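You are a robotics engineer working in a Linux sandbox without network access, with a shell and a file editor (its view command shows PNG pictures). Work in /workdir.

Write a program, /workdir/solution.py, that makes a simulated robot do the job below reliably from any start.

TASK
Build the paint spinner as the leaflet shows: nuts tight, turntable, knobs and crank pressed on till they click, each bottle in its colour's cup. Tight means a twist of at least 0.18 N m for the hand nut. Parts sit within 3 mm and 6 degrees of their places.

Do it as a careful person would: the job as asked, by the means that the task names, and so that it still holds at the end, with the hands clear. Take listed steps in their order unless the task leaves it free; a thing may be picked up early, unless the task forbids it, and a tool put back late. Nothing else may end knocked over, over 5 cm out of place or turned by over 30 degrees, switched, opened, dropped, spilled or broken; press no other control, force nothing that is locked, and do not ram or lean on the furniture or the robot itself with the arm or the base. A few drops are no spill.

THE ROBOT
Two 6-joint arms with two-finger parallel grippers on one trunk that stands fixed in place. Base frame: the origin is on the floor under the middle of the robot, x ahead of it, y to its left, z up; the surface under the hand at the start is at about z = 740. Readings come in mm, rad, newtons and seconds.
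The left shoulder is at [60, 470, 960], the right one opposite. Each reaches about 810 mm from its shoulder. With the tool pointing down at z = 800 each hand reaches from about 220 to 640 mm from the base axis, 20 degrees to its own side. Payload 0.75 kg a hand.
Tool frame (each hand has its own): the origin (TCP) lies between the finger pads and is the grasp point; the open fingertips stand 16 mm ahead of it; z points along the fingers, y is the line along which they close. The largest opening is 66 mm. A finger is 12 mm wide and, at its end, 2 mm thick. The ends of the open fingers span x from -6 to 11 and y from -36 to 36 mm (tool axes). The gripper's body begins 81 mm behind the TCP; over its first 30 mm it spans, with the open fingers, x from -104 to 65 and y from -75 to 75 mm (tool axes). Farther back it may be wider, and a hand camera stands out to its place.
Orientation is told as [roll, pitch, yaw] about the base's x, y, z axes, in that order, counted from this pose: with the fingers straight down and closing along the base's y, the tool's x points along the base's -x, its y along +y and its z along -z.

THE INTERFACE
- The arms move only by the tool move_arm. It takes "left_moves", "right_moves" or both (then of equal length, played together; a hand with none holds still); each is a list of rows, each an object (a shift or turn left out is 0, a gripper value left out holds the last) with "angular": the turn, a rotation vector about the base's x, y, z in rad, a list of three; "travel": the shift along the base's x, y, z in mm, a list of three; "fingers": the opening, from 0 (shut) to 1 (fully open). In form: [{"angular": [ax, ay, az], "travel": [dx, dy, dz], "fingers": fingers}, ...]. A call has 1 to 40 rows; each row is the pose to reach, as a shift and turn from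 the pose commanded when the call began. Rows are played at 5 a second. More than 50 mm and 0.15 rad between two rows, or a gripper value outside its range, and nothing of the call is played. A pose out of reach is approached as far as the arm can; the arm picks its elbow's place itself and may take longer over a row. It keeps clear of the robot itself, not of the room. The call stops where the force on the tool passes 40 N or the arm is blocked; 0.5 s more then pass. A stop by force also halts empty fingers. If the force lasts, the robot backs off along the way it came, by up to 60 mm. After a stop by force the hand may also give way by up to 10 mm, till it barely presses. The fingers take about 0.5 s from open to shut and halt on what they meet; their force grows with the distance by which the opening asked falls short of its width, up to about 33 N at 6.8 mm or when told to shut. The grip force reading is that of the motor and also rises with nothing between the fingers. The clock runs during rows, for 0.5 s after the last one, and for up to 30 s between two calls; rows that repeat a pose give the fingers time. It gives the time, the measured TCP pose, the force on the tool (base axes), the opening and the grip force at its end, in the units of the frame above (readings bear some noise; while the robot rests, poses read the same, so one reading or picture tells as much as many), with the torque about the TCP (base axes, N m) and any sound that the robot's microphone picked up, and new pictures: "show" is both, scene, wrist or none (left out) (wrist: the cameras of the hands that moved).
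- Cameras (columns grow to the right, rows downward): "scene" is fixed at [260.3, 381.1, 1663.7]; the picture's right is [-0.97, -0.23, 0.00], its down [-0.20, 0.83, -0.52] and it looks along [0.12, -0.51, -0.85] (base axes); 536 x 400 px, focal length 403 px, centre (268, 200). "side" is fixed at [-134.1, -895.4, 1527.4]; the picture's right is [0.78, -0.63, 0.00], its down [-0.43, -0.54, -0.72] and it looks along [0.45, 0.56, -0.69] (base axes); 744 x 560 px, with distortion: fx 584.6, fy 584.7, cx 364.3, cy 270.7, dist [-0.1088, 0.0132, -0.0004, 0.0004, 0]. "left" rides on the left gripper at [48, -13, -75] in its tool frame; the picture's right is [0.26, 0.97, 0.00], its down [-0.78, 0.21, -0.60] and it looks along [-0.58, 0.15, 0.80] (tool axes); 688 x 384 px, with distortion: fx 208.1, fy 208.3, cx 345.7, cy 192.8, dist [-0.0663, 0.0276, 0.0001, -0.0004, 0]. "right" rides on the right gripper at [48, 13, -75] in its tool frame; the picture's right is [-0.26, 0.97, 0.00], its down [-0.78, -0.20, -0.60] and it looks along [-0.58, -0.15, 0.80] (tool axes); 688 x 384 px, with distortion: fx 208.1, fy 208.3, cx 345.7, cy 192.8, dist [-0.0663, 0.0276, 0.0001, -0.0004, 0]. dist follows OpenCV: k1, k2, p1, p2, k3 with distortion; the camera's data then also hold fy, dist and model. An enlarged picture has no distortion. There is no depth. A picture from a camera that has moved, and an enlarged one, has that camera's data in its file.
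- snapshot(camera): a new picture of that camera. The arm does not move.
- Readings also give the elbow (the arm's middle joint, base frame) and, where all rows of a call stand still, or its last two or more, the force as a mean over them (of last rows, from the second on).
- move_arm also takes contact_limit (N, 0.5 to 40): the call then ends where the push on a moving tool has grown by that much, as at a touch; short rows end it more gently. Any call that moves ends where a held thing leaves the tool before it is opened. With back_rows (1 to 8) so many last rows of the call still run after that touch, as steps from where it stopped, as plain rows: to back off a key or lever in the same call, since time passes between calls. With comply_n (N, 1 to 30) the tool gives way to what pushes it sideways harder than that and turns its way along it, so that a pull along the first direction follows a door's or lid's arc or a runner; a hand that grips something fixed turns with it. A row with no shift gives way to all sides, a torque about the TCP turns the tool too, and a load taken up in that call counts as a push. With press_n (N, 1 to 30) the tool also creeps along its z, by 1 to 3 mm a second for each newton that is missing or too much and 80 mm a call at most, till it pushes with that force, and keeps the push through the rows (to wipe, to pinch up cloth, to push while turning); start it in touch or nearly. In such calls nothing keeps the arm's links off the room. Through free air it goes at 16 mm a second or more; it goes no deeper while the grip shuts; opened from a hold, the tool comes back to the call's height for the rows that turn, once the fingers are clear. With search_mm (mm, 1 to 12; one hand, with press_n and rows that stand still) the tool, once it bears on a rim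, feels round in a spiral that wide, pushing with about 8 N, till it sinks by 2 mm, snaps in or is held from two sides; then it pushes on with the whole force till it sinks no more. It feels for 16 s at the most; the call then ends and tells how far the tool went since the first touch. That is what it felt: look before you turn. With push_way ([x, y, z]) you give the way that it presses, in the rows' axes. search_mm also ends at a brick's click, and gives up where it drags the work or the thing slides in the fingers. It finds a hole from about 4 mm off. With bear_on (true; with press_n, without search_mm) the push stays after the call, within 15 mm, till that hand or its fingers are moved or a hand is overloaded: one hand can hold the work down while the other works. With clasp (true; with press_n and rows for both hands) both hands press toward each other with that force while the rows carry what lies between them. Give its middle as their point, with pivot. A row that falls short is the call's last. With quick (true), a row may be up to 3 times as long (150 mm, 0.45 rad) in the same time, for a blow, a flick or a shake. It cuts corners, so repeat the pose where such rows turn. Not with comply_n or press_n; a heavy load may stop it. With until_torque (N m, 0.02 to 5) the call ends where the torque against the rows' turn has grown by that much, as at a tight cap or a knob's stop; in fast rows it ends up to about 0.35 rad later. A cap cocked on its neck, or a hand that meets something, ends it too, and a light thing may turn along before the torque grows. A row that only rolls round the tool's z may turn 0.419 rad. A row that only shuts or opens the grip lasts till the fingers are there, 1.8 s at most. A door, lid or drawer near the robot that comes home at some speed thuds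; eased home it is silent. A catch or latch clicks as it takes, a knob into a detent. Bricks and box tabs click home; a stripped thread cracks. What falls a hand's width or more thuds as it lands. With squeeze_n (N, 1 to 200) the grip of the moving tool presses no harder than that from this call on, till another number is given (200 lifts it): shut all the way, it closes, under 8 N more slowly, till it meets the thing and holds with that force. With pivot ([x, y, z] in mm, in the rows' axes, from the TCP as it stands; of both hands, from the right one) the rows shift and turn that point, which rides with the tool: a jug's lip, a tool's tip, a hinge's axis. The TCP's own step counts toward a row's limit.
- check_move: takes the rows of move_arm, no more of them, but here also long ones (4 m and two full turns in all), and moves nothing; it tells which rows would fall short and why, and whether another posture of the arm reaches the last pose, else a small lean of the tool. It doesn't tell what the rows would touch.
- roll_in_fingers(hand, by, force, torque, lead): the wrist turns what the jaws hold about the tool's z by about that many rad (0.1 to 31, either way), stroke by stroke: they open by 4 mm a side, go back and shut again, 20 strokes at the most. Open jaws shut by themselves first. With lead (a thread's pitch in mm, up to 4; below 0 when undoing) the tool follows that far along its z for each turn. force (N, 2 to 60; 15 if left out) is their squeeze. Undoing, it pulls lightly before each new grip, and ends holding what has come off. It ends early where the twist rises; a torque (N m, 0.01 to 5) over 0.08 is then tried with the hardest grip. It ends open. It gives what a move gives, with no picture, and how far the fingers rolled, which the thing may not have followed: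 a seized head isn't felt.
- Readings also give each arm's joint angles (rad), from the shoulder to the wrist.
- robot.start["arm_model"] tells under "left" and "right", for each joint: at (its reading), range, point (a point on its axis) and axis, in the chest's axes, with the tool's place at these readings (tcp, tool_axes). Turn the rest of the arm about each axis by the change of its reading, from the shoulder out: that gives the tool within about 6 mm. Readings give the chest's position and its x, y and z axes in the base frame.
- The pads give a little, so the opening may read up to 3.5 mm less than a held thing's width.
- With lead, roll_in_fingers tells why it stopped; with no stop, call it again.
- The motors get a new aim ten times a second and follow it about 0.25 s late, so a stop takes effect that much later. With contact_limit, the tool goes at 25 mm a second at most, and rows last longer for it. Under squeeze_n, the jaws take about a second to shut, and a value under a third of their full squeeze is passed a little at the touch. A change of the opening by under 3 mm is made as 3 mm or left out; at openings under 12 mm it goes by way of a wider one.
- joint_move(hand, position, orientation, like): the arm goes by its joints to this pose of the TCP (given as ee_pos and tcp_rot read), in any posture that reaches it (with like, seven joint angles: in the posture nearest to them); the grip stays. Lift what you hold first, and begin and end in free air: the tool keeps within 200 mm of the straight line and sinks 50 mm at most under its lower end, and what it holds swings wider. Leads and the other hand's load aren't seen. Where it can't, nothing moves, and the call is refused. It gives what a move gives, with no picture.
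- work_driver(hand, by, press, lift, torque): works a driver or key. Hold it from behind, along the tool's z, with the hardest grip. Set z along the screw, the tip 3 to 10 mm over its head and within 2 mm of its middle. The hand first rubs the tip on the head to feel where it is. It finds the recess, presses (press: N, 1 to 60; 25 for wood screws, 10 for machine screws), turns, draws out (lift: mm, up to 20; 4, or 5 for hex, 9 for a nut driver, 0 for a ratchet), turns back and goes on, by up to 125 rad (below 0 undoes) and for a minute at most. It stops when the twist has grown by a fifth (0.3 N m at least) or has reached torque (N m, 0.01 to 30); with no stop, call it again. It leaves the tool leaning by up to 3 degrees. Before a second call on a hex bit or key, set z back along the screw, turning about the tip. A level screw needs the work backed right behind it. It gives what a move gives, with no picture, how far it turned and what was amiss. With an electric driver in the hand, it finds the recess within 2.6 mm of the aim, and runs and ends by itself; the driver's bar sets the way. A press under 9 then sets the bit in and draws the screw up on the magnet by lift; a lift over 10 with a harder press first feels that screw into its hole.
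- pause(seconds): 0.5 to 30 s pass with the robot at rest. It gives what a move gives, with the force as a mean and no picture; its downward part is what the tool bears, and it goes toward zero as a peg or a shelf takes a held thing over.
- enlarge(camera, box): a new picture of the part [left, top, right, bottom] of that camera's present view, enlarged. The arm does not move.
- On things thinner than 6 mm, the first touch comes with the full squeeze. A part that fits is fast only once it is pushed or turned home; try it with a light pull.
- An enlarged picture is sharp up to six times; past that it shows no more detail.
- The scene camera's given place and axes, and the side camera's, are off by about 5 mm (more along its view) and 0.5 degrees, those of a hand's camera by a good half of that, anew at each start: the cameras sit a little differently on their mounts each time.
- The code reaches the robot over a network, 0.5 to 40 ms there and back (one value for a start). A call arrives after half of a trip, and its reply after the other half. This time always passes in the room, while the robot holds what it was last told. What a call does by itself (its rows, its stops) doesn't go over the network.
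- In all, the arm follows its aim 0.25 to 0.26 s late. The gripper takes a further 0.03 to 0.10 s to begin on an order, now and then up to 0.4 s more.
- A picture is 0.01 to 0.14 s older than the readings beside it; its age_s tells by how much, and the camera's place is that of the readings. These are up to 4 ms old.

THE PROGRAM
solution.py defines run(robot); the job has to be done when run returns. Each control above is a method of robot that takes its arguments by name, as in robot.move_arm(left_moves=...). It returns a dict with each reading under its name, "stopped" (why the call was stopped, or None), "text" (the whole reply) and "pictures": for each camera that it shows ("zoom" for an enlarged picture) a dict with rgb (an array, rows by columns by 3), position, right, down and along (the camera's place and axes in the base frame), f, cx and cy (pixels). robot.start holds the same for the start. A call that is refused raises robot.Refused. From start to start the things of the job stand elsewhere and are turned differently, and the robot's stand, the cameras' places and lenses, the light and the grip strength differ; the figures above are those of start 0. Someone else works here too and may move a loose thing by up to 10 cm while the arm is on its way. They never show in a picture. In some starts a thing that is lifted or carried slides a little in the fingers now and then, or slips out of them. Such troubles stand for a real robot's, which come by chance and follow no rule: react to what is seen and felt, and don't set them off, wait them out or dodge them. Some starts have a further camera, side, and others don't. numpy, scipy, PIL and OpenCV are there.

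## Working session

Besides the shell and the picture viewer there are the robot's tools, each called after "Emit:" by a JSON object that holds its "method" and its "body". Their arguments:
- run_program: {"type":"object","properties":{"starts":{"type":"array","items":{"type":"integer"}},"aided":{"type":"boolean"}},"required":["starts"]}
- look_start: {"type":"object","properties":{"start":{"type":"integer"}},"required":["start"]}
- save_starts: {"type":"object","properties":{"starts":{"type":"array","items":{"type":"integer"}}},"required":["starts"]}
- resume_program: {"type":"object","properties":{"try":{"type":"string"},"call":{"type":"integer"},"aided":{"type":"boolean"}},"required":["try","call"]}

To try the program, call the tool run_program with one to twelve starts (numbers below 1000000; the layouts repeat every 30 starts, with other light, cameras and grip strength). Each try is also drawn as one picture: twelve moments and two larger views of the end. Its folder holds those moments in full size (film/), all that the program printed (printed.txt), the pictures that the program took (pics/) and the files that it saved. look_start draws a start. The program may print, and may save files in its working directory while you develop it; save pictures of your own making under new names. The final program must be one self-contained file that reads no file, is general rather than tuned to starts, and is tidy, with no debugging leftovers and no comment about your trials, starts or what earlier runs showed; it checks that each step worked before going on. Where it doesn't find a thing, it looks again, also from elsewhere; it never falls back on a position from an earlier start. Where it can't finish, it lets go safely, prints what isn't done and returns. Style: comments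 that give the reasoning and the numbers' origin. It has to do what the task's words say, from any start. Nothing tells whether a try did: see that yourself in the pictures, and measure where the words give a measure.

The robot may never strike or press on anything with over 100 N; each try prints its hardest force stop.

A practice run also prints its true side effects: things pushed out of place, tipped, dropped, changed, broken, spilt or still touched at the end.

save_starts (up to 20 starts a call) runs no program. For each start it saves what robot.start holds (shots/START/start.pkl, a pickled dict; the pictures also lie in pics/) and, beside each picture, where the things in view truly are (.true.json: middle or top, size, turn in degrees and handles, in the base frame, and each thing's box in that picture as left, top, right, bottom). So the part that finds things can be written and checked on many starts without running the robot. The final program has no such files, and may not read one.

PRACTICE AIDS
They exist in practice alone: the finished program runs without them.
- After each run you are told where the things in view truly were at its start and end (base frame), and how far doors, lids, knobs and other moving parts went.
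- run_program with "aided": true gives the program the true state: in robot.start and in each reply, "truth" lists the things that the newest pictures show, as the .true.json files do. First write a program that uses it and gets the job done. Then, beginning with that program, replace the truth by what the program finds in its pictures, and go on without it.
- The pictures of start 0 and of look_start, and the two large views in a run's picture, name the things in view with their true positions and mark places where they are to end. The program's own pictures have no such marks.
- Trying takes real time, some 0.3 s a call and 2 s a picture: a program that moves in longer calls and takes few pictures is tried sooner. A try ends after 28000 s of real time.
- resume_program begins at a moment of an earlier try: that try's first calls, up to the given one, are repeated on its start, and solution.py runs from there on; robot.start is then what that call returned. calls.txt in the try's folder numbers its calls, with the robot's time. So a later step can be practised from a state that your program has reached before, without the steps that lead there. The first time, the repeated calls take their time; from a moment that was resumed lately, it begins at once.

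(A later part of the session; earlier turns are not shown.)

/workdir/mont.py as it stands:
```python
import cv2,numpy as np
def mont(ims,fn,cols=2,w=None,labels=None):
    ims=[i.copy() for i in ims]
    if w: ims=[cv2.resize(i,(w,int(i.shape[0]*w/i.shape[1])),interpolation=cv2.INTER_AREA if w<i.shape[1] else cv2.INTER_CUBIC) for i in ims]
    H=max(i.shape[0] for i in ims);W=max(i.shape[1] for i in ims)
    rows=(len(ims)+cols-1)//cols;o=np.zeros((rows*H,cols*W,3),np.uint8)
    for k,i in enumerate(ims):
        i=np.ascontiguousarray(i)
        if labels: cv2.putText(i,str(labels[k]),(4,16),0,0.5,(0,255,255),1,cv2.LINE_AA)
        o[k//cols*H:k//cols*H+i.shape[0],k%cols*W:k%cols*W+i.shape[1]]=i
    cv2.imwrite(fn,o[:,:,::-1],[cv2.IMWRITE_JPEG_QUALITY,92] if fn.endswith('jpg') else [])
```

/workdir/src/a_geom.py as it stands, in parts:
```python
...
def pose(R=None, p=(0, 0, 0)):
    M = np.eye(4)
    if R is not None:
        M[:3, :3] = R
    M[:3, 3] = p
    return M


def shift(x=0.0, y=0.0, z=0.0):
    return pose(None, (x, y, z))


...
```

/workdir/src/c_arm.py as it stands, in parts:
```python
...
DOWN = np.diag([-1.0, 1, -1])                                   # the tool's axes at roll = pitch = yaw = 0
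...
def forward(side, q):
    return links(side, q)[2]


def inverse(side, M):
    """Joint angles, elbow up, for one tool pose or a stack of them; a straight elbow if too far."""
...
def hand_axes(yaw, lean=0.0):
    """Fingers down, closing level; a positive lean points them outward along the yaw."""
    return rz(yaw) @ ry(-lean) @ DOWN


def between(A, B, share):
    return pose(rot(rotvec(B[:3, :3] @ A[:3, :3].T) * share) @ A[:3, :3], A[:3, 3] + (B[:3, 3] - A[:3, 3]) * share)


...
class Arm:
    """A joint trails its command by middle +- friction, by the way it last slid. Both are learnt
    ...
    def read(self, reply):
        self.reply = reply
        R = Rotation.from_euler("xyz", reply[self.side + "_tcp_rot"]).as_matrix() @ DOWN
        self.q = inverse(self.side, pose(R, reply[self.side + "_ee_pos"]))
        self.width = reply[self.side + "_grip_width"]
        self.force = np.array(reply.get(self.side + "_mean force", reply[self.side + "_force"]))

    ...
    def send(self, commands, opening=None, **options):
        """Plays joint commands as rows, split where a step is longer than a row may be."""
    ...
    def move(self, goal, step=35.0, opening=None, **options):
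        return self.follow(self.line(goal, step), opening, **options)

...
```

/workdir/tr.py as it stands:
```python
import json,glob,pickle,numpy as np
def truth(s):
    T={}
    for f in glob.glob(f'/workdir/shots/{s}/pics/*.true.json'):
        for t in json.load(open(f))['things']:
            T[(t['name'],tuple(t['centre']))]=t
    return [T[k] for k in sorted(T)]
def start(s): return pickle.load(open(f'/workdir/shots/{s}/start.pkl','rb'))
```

View /workdir/v/leaf.png

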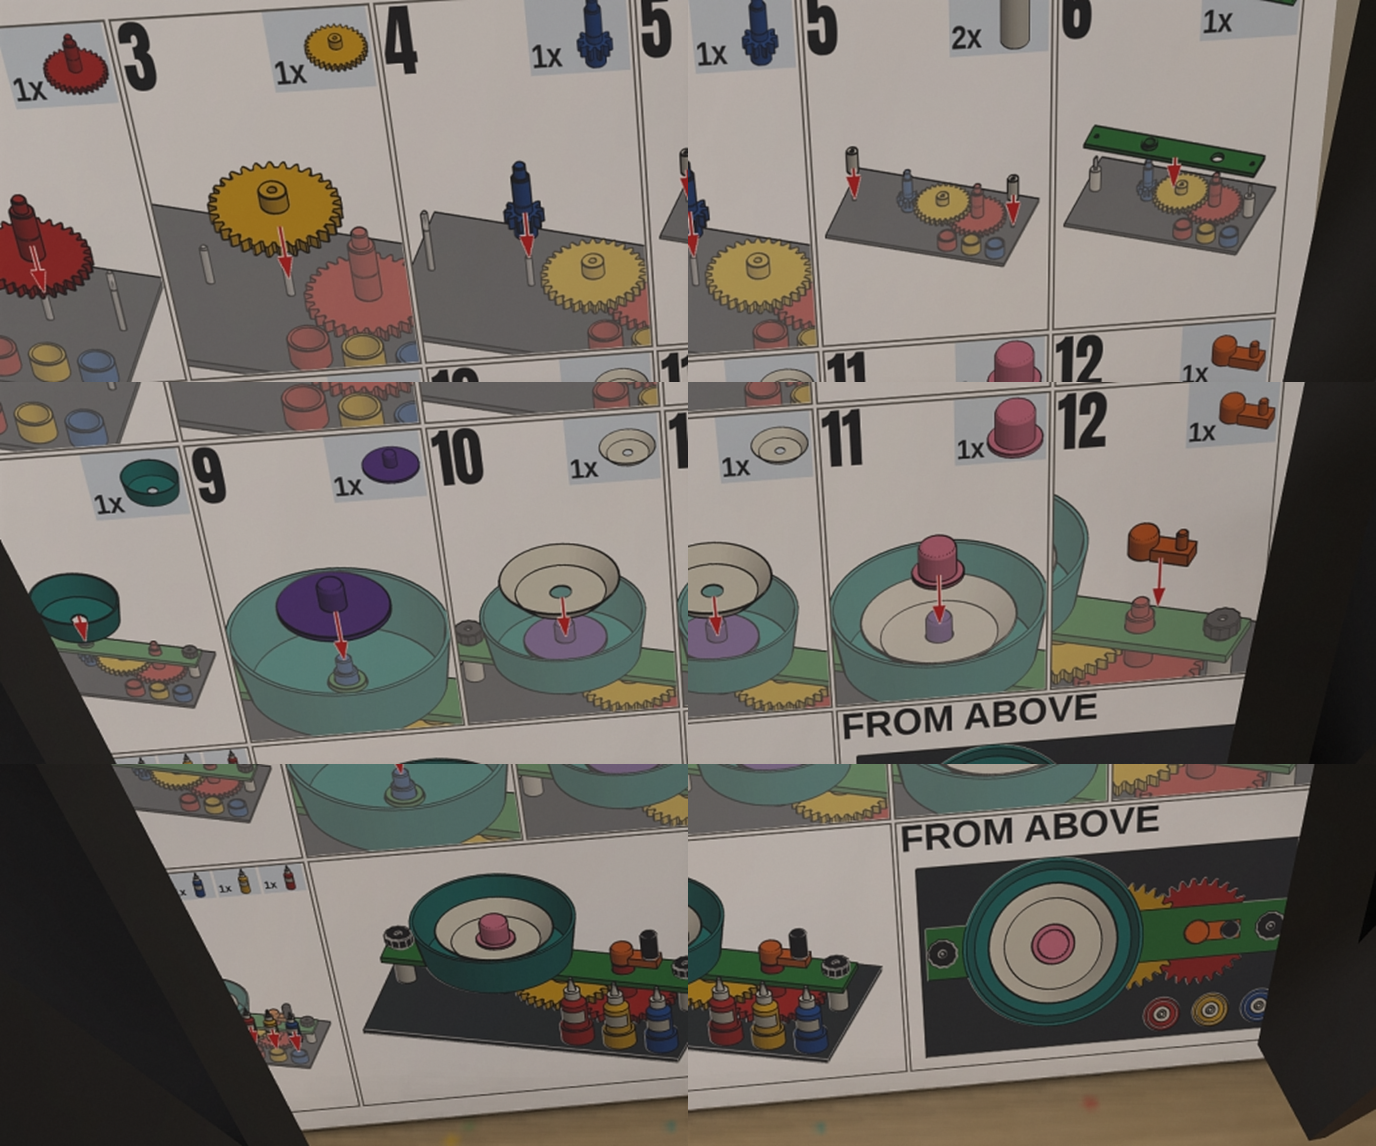

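View /workdir/v/p1.jpg

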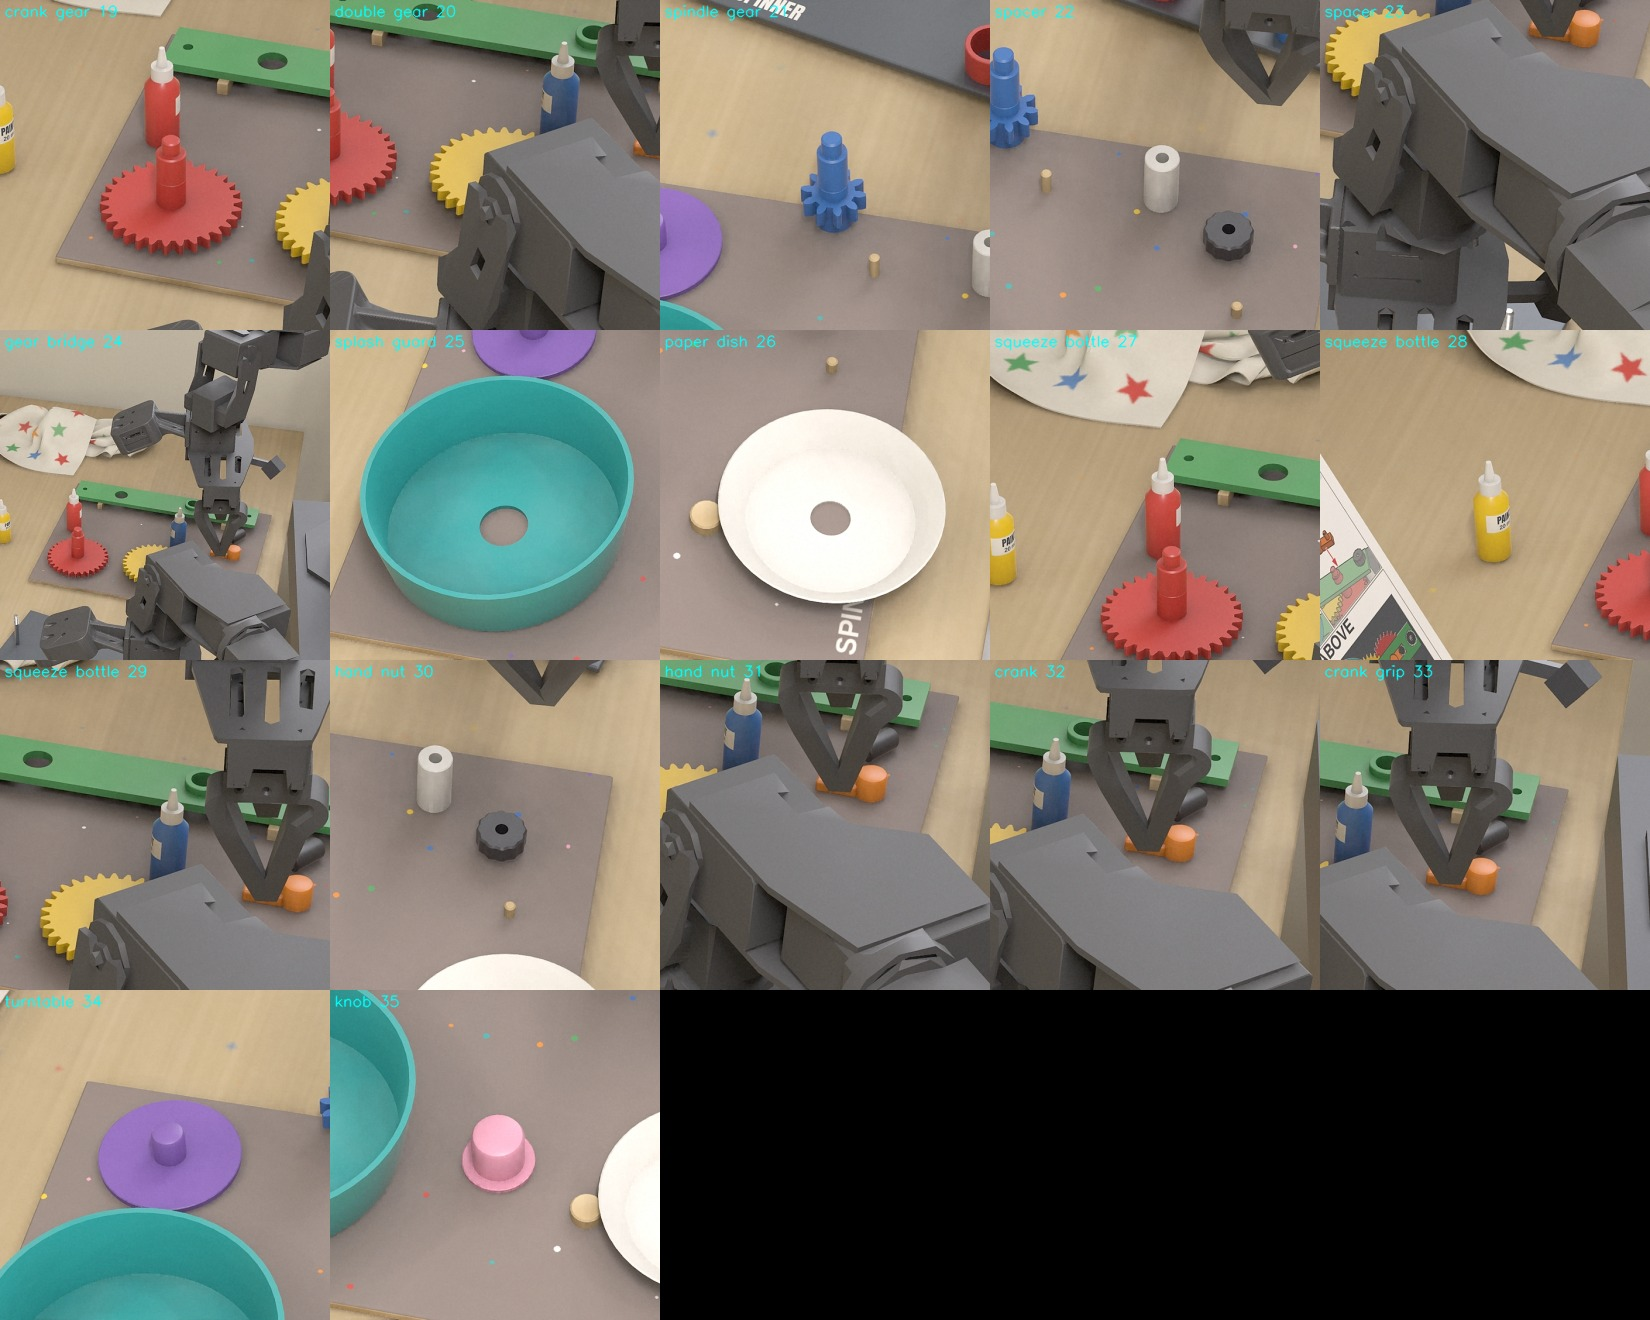

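View /workdir/v/p11.jpg

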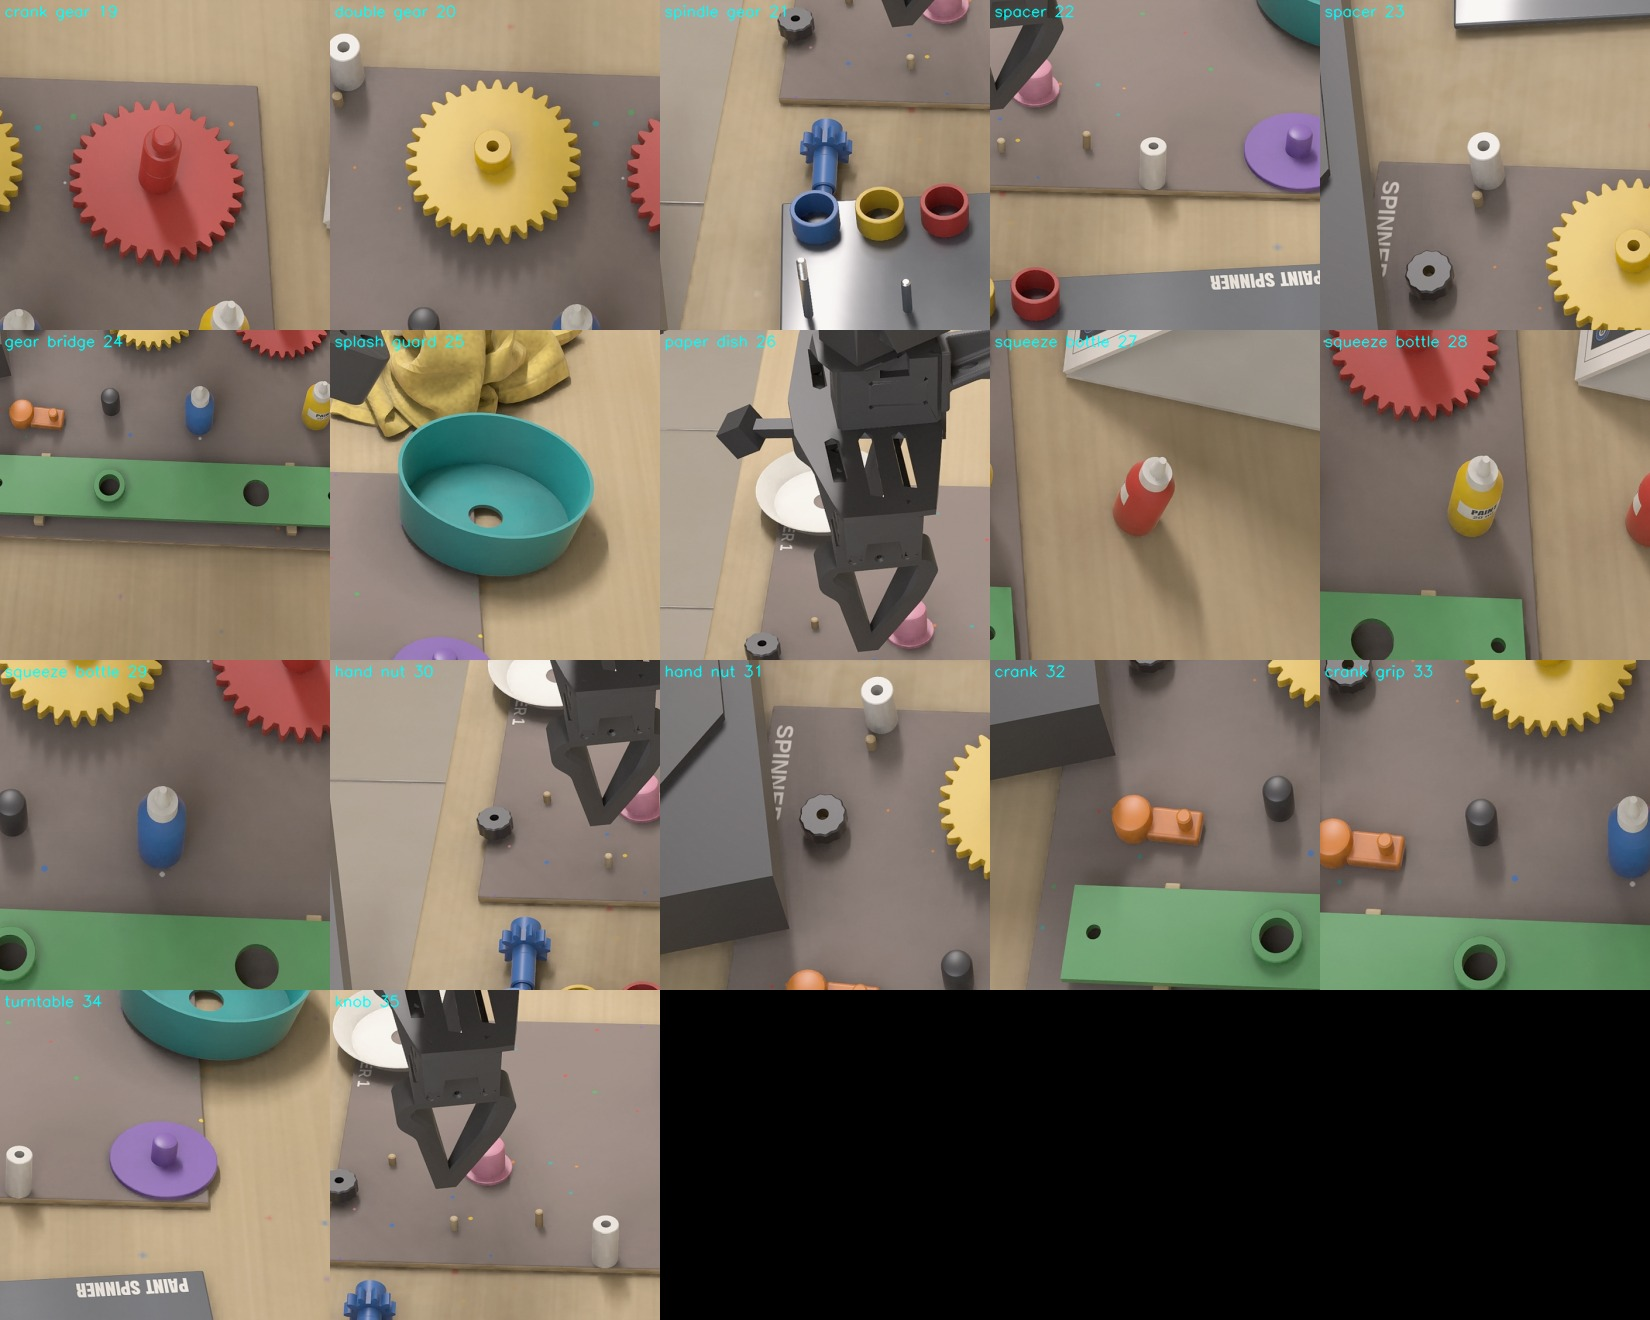

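```bash
cd /workdir && cat > exp/h1.py <<'E'
import pickle,numpy as np
np.set_printoptions(precision=2,suppress=True,linewidth=200)
exec(open('src/a_geom.py').read());exec(open('src/c_arm.py').read())
L=pickle.load(open('runs/007_start0/log.pkl','rb'))
Q=[];Q2=[]
for n,k,o in L:
    if 'right_ee_pos' in o:
        R=Rotation.from_euler('xyz',o['right_tcp_rot']).as_matrix()@DOWN
        Q.append(inverse('right',pose(R,o['right_ee_pos'])));Q2.append(np.delete(o['right_joint angles'],2))
Q=np.array(Q);Q2=np.array(Q2)
print(L[0][2]['right_ee_pos'],L[0][2]['right_tcp_rot'],L[0][2]['right_joint angles'])
print('diff mean',(Q-Q2).mean(0)*1e3,'sd',(Q-Q2).std(0)*1e3)
for j in range(6):
    best=[]
    for step in np.arange(0.0012,0.003,0.0000005):
        best.append((abs(np.exp(2j*np.pi*Q[:,j]/step).mean()),step))
    print(j,max(best))
from tr import truth
print({tuple(t['foot_top_z']) for s in range(30) for t in truth(s) if t['name']=='spinner base'})
E
PYTHONPATH=. python3 exp/h1.py; python3 - <<'E'
import cv2,sys
sys.path.insert(0,'/workdir')
from mont import mont
mont([cv2.imread('/workdir/runs/007_start0/%s.png'%n)[:,:,::-1] for n in ('s0','s1','s2','s3','n1','f0')],'/workdir/v/a.jpg',3,500)
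E
```

```text
Traceback (most recent call last):
  File "/workdir/exp/h1.py", line 3, in <module>
    exec(open('src/a_geom.py').read());exec(open('src/c_arm.py').read())
    ~~~~^^^^^^^^^^^^^^^^^^^^^^^^^^^^^^
  File "<string>", line 2, in <module>
ModuleNotFoundError: No module named 'cv2'
```

View /workdir/v/a.jpg

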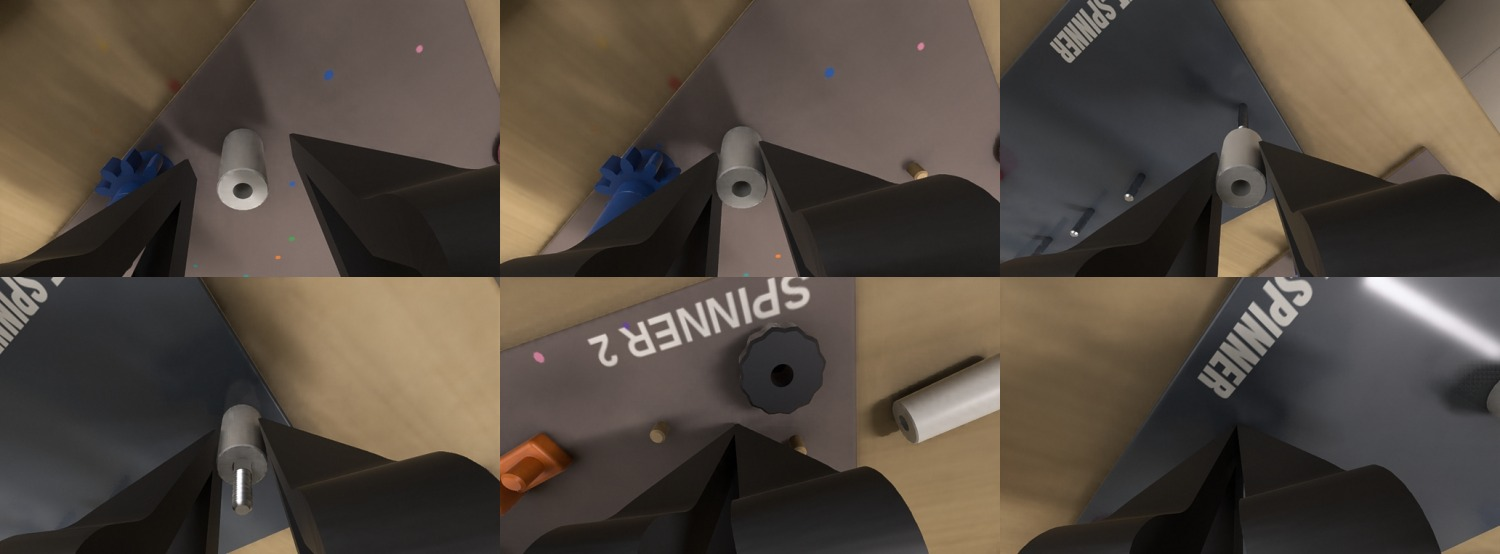

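```bash
cd /workdir && sed -i '1i import sys;sys.path.insert(0,"/workdir")' exp/h1.py && python3 exp/h1.py; cat runs/007_start0/out.txt | cut -c1-200 | grep -E "^(down|push|    dq)"
```

```text
[369.9, -66.7, 858.5] [-0.033, -0.005, 0.92] [0.929, 0.642, 0.0, 1.293, -0.035, 1.204, 0.021]
diff mean [-0.22 -0.3   0.58 -0.16 -1.14  0.89] sd [0.69 0.9  0.96 1.14 1.18 1.42]
0 (np.float64(0.3286121727927433), np.float64(0.002002000000000106))
1 (np.float64(0.2964139814444068), np.float64(0.0018875000000000911))
2 (np.float64(0.315851233918851), np.float64(0.0015485000000000462))
3 (np.float64(0.22413700965348954), np.float64(0.0030000000000002386))
4 (np.float64(0.2931804281450717), np.float64(0.002876000000000222))
5 (np.float64(0.23521872707942565), np.float64(0.002203000000000133))
{(740.0, 803.0)}
down 18 t 63.3 [ 359.1 -306.9  765.5] err None F [-2.1 -0.5  1.5] w 0.0 20.3 lag [ -1.3  22.3 -14.8   0.9 -17.6  -2.9] None None
down 17 t 64.1 [ 357.6 -307.9  764.1] err None F [2.2 0.1 4.4] w 0.0 20.5 lag [ 2.7 24.3 -8.2 -0.8 -7.9 -2.8] None None
down 16 t 64.8 [ 357.8 -308.   764. ] err None F [-5.3 -2.7  5. ] w 0.0 20.7 lag [  1.8  25.8 -18.8   2.8 -13.8  -6.7] None None
down 15 t 65.5 [ 357.8 -307.9  764. ] err None F [-6.3 -3.2 10.5] w 0.0 19.9 lag [  1.8  28.  -17.2   4.6 -16.6  -6.6] None None
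down 14 t 66.3 [ 358.  -307.9  763.9] err None F [-11.3  -8.4  19.7] w 0.0 20.8 lag [  2.1  30.3 -16.5   4.6 -28.9  -6.3] None None
down 13 t 67.0 [ 358.  -307.9  763.9] err None F [-11.9  -6.8  18.4] w 0.0 21.1 lag [  2.1  33.2 -16.5   4.6 -31.8  -6.3] None None
down 12 t 67.8 [ 358.  -308.   763.9] err None F [-11.1  -6.   20.9] w 0.0 21.1 lag [  2.4  36.2 -16.7   4.6 -34.6  -6. ] None None
down 11 t 68.5 [ 358.  -308.   763.9] err None F [-11.4  -7.1  23.4] w 0.0 19.9 lag [  2.4  39.2 -16.7   4.6 -37.6  -6. ] None None
push 5 t 69.6 [ 358.2 -307.9  764.1] err None F [-8.1 -6.3 34.6] w 0.0 0.7 lag [ -1.3   8.4  -9.2   2.2 -19.7 -10.3] stopped in row 3 (right hand): the force on the tool passed its limit at 42 N (the 
    dq [ -4.2 -40.1  17.4   0.9  35.7  -2.4] [-0.12, 0.1, -0.01]
push 10 t 70.6 [ 358.3 -308.   764. ] err None F [ 2.5  0.1 39.8] w 0.0 0.0 lag [ -1.3   8.4  -9.2   2.2 -19.7 -10.3] stopped in row 3 (right hand): the force on the tool passed its limit at 48 N (the
    dq [ -3.2 -40.8  19.4  -3.   31.4   4. ] [-0.05, 0.08, -0.02]
push 15 t 71.7 [ 358.2 -308.   764. ] err None F [-3.  -0.6  7.2] w 0.0 0.1 lag [ -1.3   8.4  -9.2   2.2 -19.7 -10.3] stopped in row 3 (right hand): the force on the tool passed its limit at 50 N (the
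    dq [ -1.3 -42.   21.4  -8.7  28.8  10.7] [0.01, 0.04, -0.01]
push 20 t 72.9 [ 358.2 -308.   764. ] err None F [-3.9 -1.7  8. ] w 0.0 0.0 lag [ -1.3   8.4  -9.2   2.2 -19.7 -10.3] stopped in row 3 (right hand): the force on the tool passed its limit at 50 N (the
    dq [ -3.6 -42.8  22.9  -1.3  25.9   2.2] [-0.02, 0.04, 0.01]
push 25 t 74.0 [ 358.1 -307.9  764. ] err None F [-1.  -0.5  5.8] w 0.0 0.4 lag [ -1.3   8.4  -9.2   2.2 -19.7 -10.3] stopped in row 3 (right hand): the force on the tool passed its limit at 50 N (the
    dq [ -3.3 -43.6  24.7  -1.4  23.    0.6] [-0.05, 0.08, 0.04]
push 30 t 75.1 [ 358.2 -308.   764. ] err None F [-1.8 -0.2  6. ] w 0.0 0.7 lag [ -1.3   8.4  -9.2   2.2 -19.7 -10.3] stopped in row 3 (right hand): the force on the tool passed its limit at 60 N (the
    dq [ -3.5 -44.1  25.6  -1.5  21.5   2.5] [0.04, 0.0, -0.04]
push 0 t 76.3 [ 358.5 -307.9  763.8] err None F [-11.5  -8.6  24.7] w 0.0 0.8 lag [  2.6  39.7 -17.7   4.8 -33.   -6. ] None None
    dq [ -2.6 -39.7  17.7  -4.8  33.    6. ] [-0.18, 0.26, -0.03]
```

```bash
cd /workdir && df -h . | tail -1 && ls runs/007_start0/pics | head -5 && cat > exp/rec.py <<'E'
import pickle
class Rec:
    def __init__(s,r): s.r=r;s.start=r.start;s.Refused=r.Refused;s.log=[];s.tag=None;s.extra=None
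    def __getattr__(s,n):
        def f(**k):
            o=getattr(s.r,n)(**k);e={a:b for a,b in o.items() if a not in('pictures','text')}
            e['pictures']={c:{a:b for a,b in p.items() if a!='rgb'} for c,p in o.get('pictures',{}).items()}
            s.log.append((n,k,e,s.tag));return o
        return f
    def save(s): pickle.dump(s.log,open('log.pkl','wb'))
E
cat > exp/e4.py <<'E'
def run(robot):
    robot=Rec(robot);A=Arm(robot,'right');D=[]
    def rec(tag):
        r=A.reply;D.append((tag,r['t'],A.command.copy(),A.q.copy(),np.delete(r['right_joint angles'],2),np.array(r['right_force']),np.array(r['right_moment'])))
    def sync(M):
        A.read(robot.joint_move(hand='right',position=M[:3,3].tolist(),orientation=Rotation.from_matrix(M[:3,:3]@DOWN).as_euler('xyz').tolist(),like=A.reply['right_joint angles']))
        A.command=inverse('right',M);rec('sync')
    def wait(t,tag):
        A.read(robot.pause(seconds=t));rec(tag)
    for name,M in(('mid',pose(hand_axes(0.3),(420,-400,930))),('far',pose(hand_axes(0.5,0.45),(600,-200,930)))):
        A.move(M);sync(M);wait(1,'syncwait')
        c=A.command.copy();st=np.array([1,2.5,1.5,1,1,1])*0.001
        for sgn,n in((1,16),(-1,28),(1,22)):
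            for k in range(n): c=c+sgn*st;A.send([c]);rec(name+' sweep')
            wait(1,name+' sweep wait');wait(2,name+' sweep wait')
        for sgn,mag in((-1,1),(1,1),(-1,1.3),(1,1.3)):
            c=c+sgn*mag*np.array([8,40,20,8,12,10])*0.001;A.send([c]);rec(name+' jump')
            for t in(0.5,0.5,1): wait(t,name+' jump wait')
        M0=forward('right',A.command)
        for step in(2,5,10,20,40):
            n=max(80//step,2) if step>2 else 20
            for sgn in(-1,1):
                M1=shift(0,0,sgn*n*step)@M0
                A.send([inverse('right',between(M0,M1,(k+1)/n)) for k in range(n)]);rec(name+' z %d'%(sgn*step));wait(1,name+' z wait');M0=M1
        sync(M);rec('resync')
    pickle.dump(D,open('D.pkl','wb'))
E
cat src/a_geom.py src/c_arm.py exp/rec.py exp/e4.py > solution.py
```

```text
/dev/vda        252G  2.0G   80G   3% /
000_left.json
000_left.png
000_right.json
000_right.png
000_scene.json
```

Emit:
{"method": "run_program", "body": {"starts": [0,4]}}

```text
start 0: the program ran to its end; ended at 250 s after 224 calls; force stops 0; side effects: none; picture: runs/008_start0/film.png
truly, at the start (base frame, mm): spinner base middle [434.0, -289.0, 771.0], turned -26.0 degrees; crank gear middle [482.0, -549.0, 776.0], turned -98.0 degrees; double gear middle [364.0, -532.0, 762.0], turned -98.0 degrees; spindle gear middle [406.0, -94.0, 778.0], turned -11.0 degrees; spacer middle [370.0, -68.0, 763.0], turned -98.0 degrees; spacer middle [285.0, -424.0, 749.0], turned 7.0 degrees; gear bridge middle [359.0, -701.0, 762.0], turned -8.0 degrees; splash guard middle [585.0, 84.0, 768.0], turned -172.0 degrees; paper dish middle [345.0, 169.0, 753.0], turned -98.0 degrees; squeeze bottle middle [566.0, -670.0, 752.0],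 turned -104.0 degrees; squeeze bottle middle [596.0, -595.0, 778.0], turned -102.0 degrees; squeeze bottle middle [306.0, -622.0, 783.0], turned 49.0 degrees; hand nut middle [400.0, 73.0, 753.0], turned -21.0 degrees; hand nut middle [269.0, -500.0, 753.0], turned -142.0 degrees; crank middle [245.0, -593.0, 756.0], turned 94.0 degrees; crank grip middle [351.0, -754.0, 748.0], turned 49.0 degrees
truly, at the end (base frame, mm): spinner base middle [434.0, -289.0, 771.0], turned -26.0 degrees; crank gear middle [482.0, -549.0, 776.0], turned -98.0 degrees; double gear middle [364.0, -532.0, 762.0], turned -98.0 degrees; spindle gear middle [406.0, -94.0, 778.0], turned -11.0 degrees; spacer middle [370.0, -68.0, 763.0], turned -98.0 degrees; spacer middle [285.0, -424.0, 749.0], turned 7.0 degrees; gear bridge middle [359.0, -701.0, 762.0], turned -8.0 degrees; splash guard middle [585.0, 84.0, 768.0], turned -172.0 degrees; paper dish middle [345.0, 169.0, 753.0], turned -98.0 degrees; squeeze bottle middle [566.0, -670.0, 752.0], turned -104.0 degrees; squeeze bottle middle [596.0, -595.0, 778.0], turned -102.0 degrees; squeeze bottle middle [306.0, -622.0, 783.0], turned 49.0 degrees; hand nut middle [400.0, 73.0, 753.0], turned -21.0 degrees; hand nut middle [269.0, -500.0, 753.0], turned -142.0 degrees; crank middle [245.0, -593.0, 756.0], turned 94.0 degrees; crank grip middle [351.0, -754.0, 748.0], turned 49.0 degrees

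start 4: the program ran to its end; ended at 247 s after 224 calls; force stops 0; side effects: none; picture: runs/008_start4/film.png
truly, at the start (base frame, mm): spinner base middle [467.0, -191.0, 771.0], turned -91.0 degrees; crank gear middle [543.0, -437.0, 776.0], turned -91.0 degrees; double gear middle [423.0, -436.0, 762.0], turned -91.0 degrees; spindle gear middle [430.0, 29.0, 778.0], turned -91.0 degrees; spacer middle [292.0, 26.0, 763.0], turned 41.0 degrees; spacer middle [341.0, -317.0, 757.0], turned -174.0 degrees; gear bridge middle [441.0, -604.0, 762.0], turned -1.0 degrees; splash guard middle [546.0, 205.0, 768.0], turned 173.0 degrees; paper dish middle [367.0, 190.0, 753.0], turned -91.0 degrees; squeeze bottle middle [751.0, -515.0, 778.0], turned 87.0 degrees; squeeze bottle middle [629.0, -459.0, 778.0], turned -160.0 degrees; squeeze bottle middle [400.0, -531.0, 783.0], turned 21.0 degrees; hand nut middle [480.0, 41.0, 753.0], turned -131.0 degrees; hand nut middle [284.0, -437.0, 753.0], turned 75.0 degrees; crank middle [323.0, -549.0, 756.0], turned 163.0 degrees; crank grip middle [322.0, -655.0, 748.0], turned 26.0 degrees
truly, at the end (base frame, mm): spinner base middle [467.0, -191.0, 771.0], turned -91.0 degrees; crank gear middle [543.0, -437.0, 776.0], turned -91.0 degrees; double gear middle [423.0, -436.0, 762.0], turned -91.0 degrees; spindle gear middle [430.0, 29.0, 778.0], turned -91.0 degrees; spacer middle [292.0, 26.0, 763.0], turned 41.0 degrees; spacer middle [341.0, -317.0, 757.0], turned -174.0 degrees; gear bridge middle [441.0, -604.0, 762.0], turned -1.0 degrees; splash guard middle [546.0, 205.0, 768.0], turned 173.0 degrees; paper dish middle [367.0, 190.0, 753.0], turned -91.0 degrees; squeeze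 bottle middle [751.0, -515.0, 778.0], turned 87.0 degrees; squeeze bottle middle [629.0, -459.0, 778.0], turned -160.0 degrees; squeeze bottle middle [400.0, -531.0, 783.0], turned 21.0 degrees; hand nut middle [480.0, 41.0, 753.0], turned -131.0 degrees; hand nut middle [284.0, -437.0, 753.0], turned 75.0 degrees; crank middle [323.0, -549.0, 756.0], turned 163.0 degrees; crank grip middle [322.0, -655.0, 748.0], turned 26.0 degrees
```

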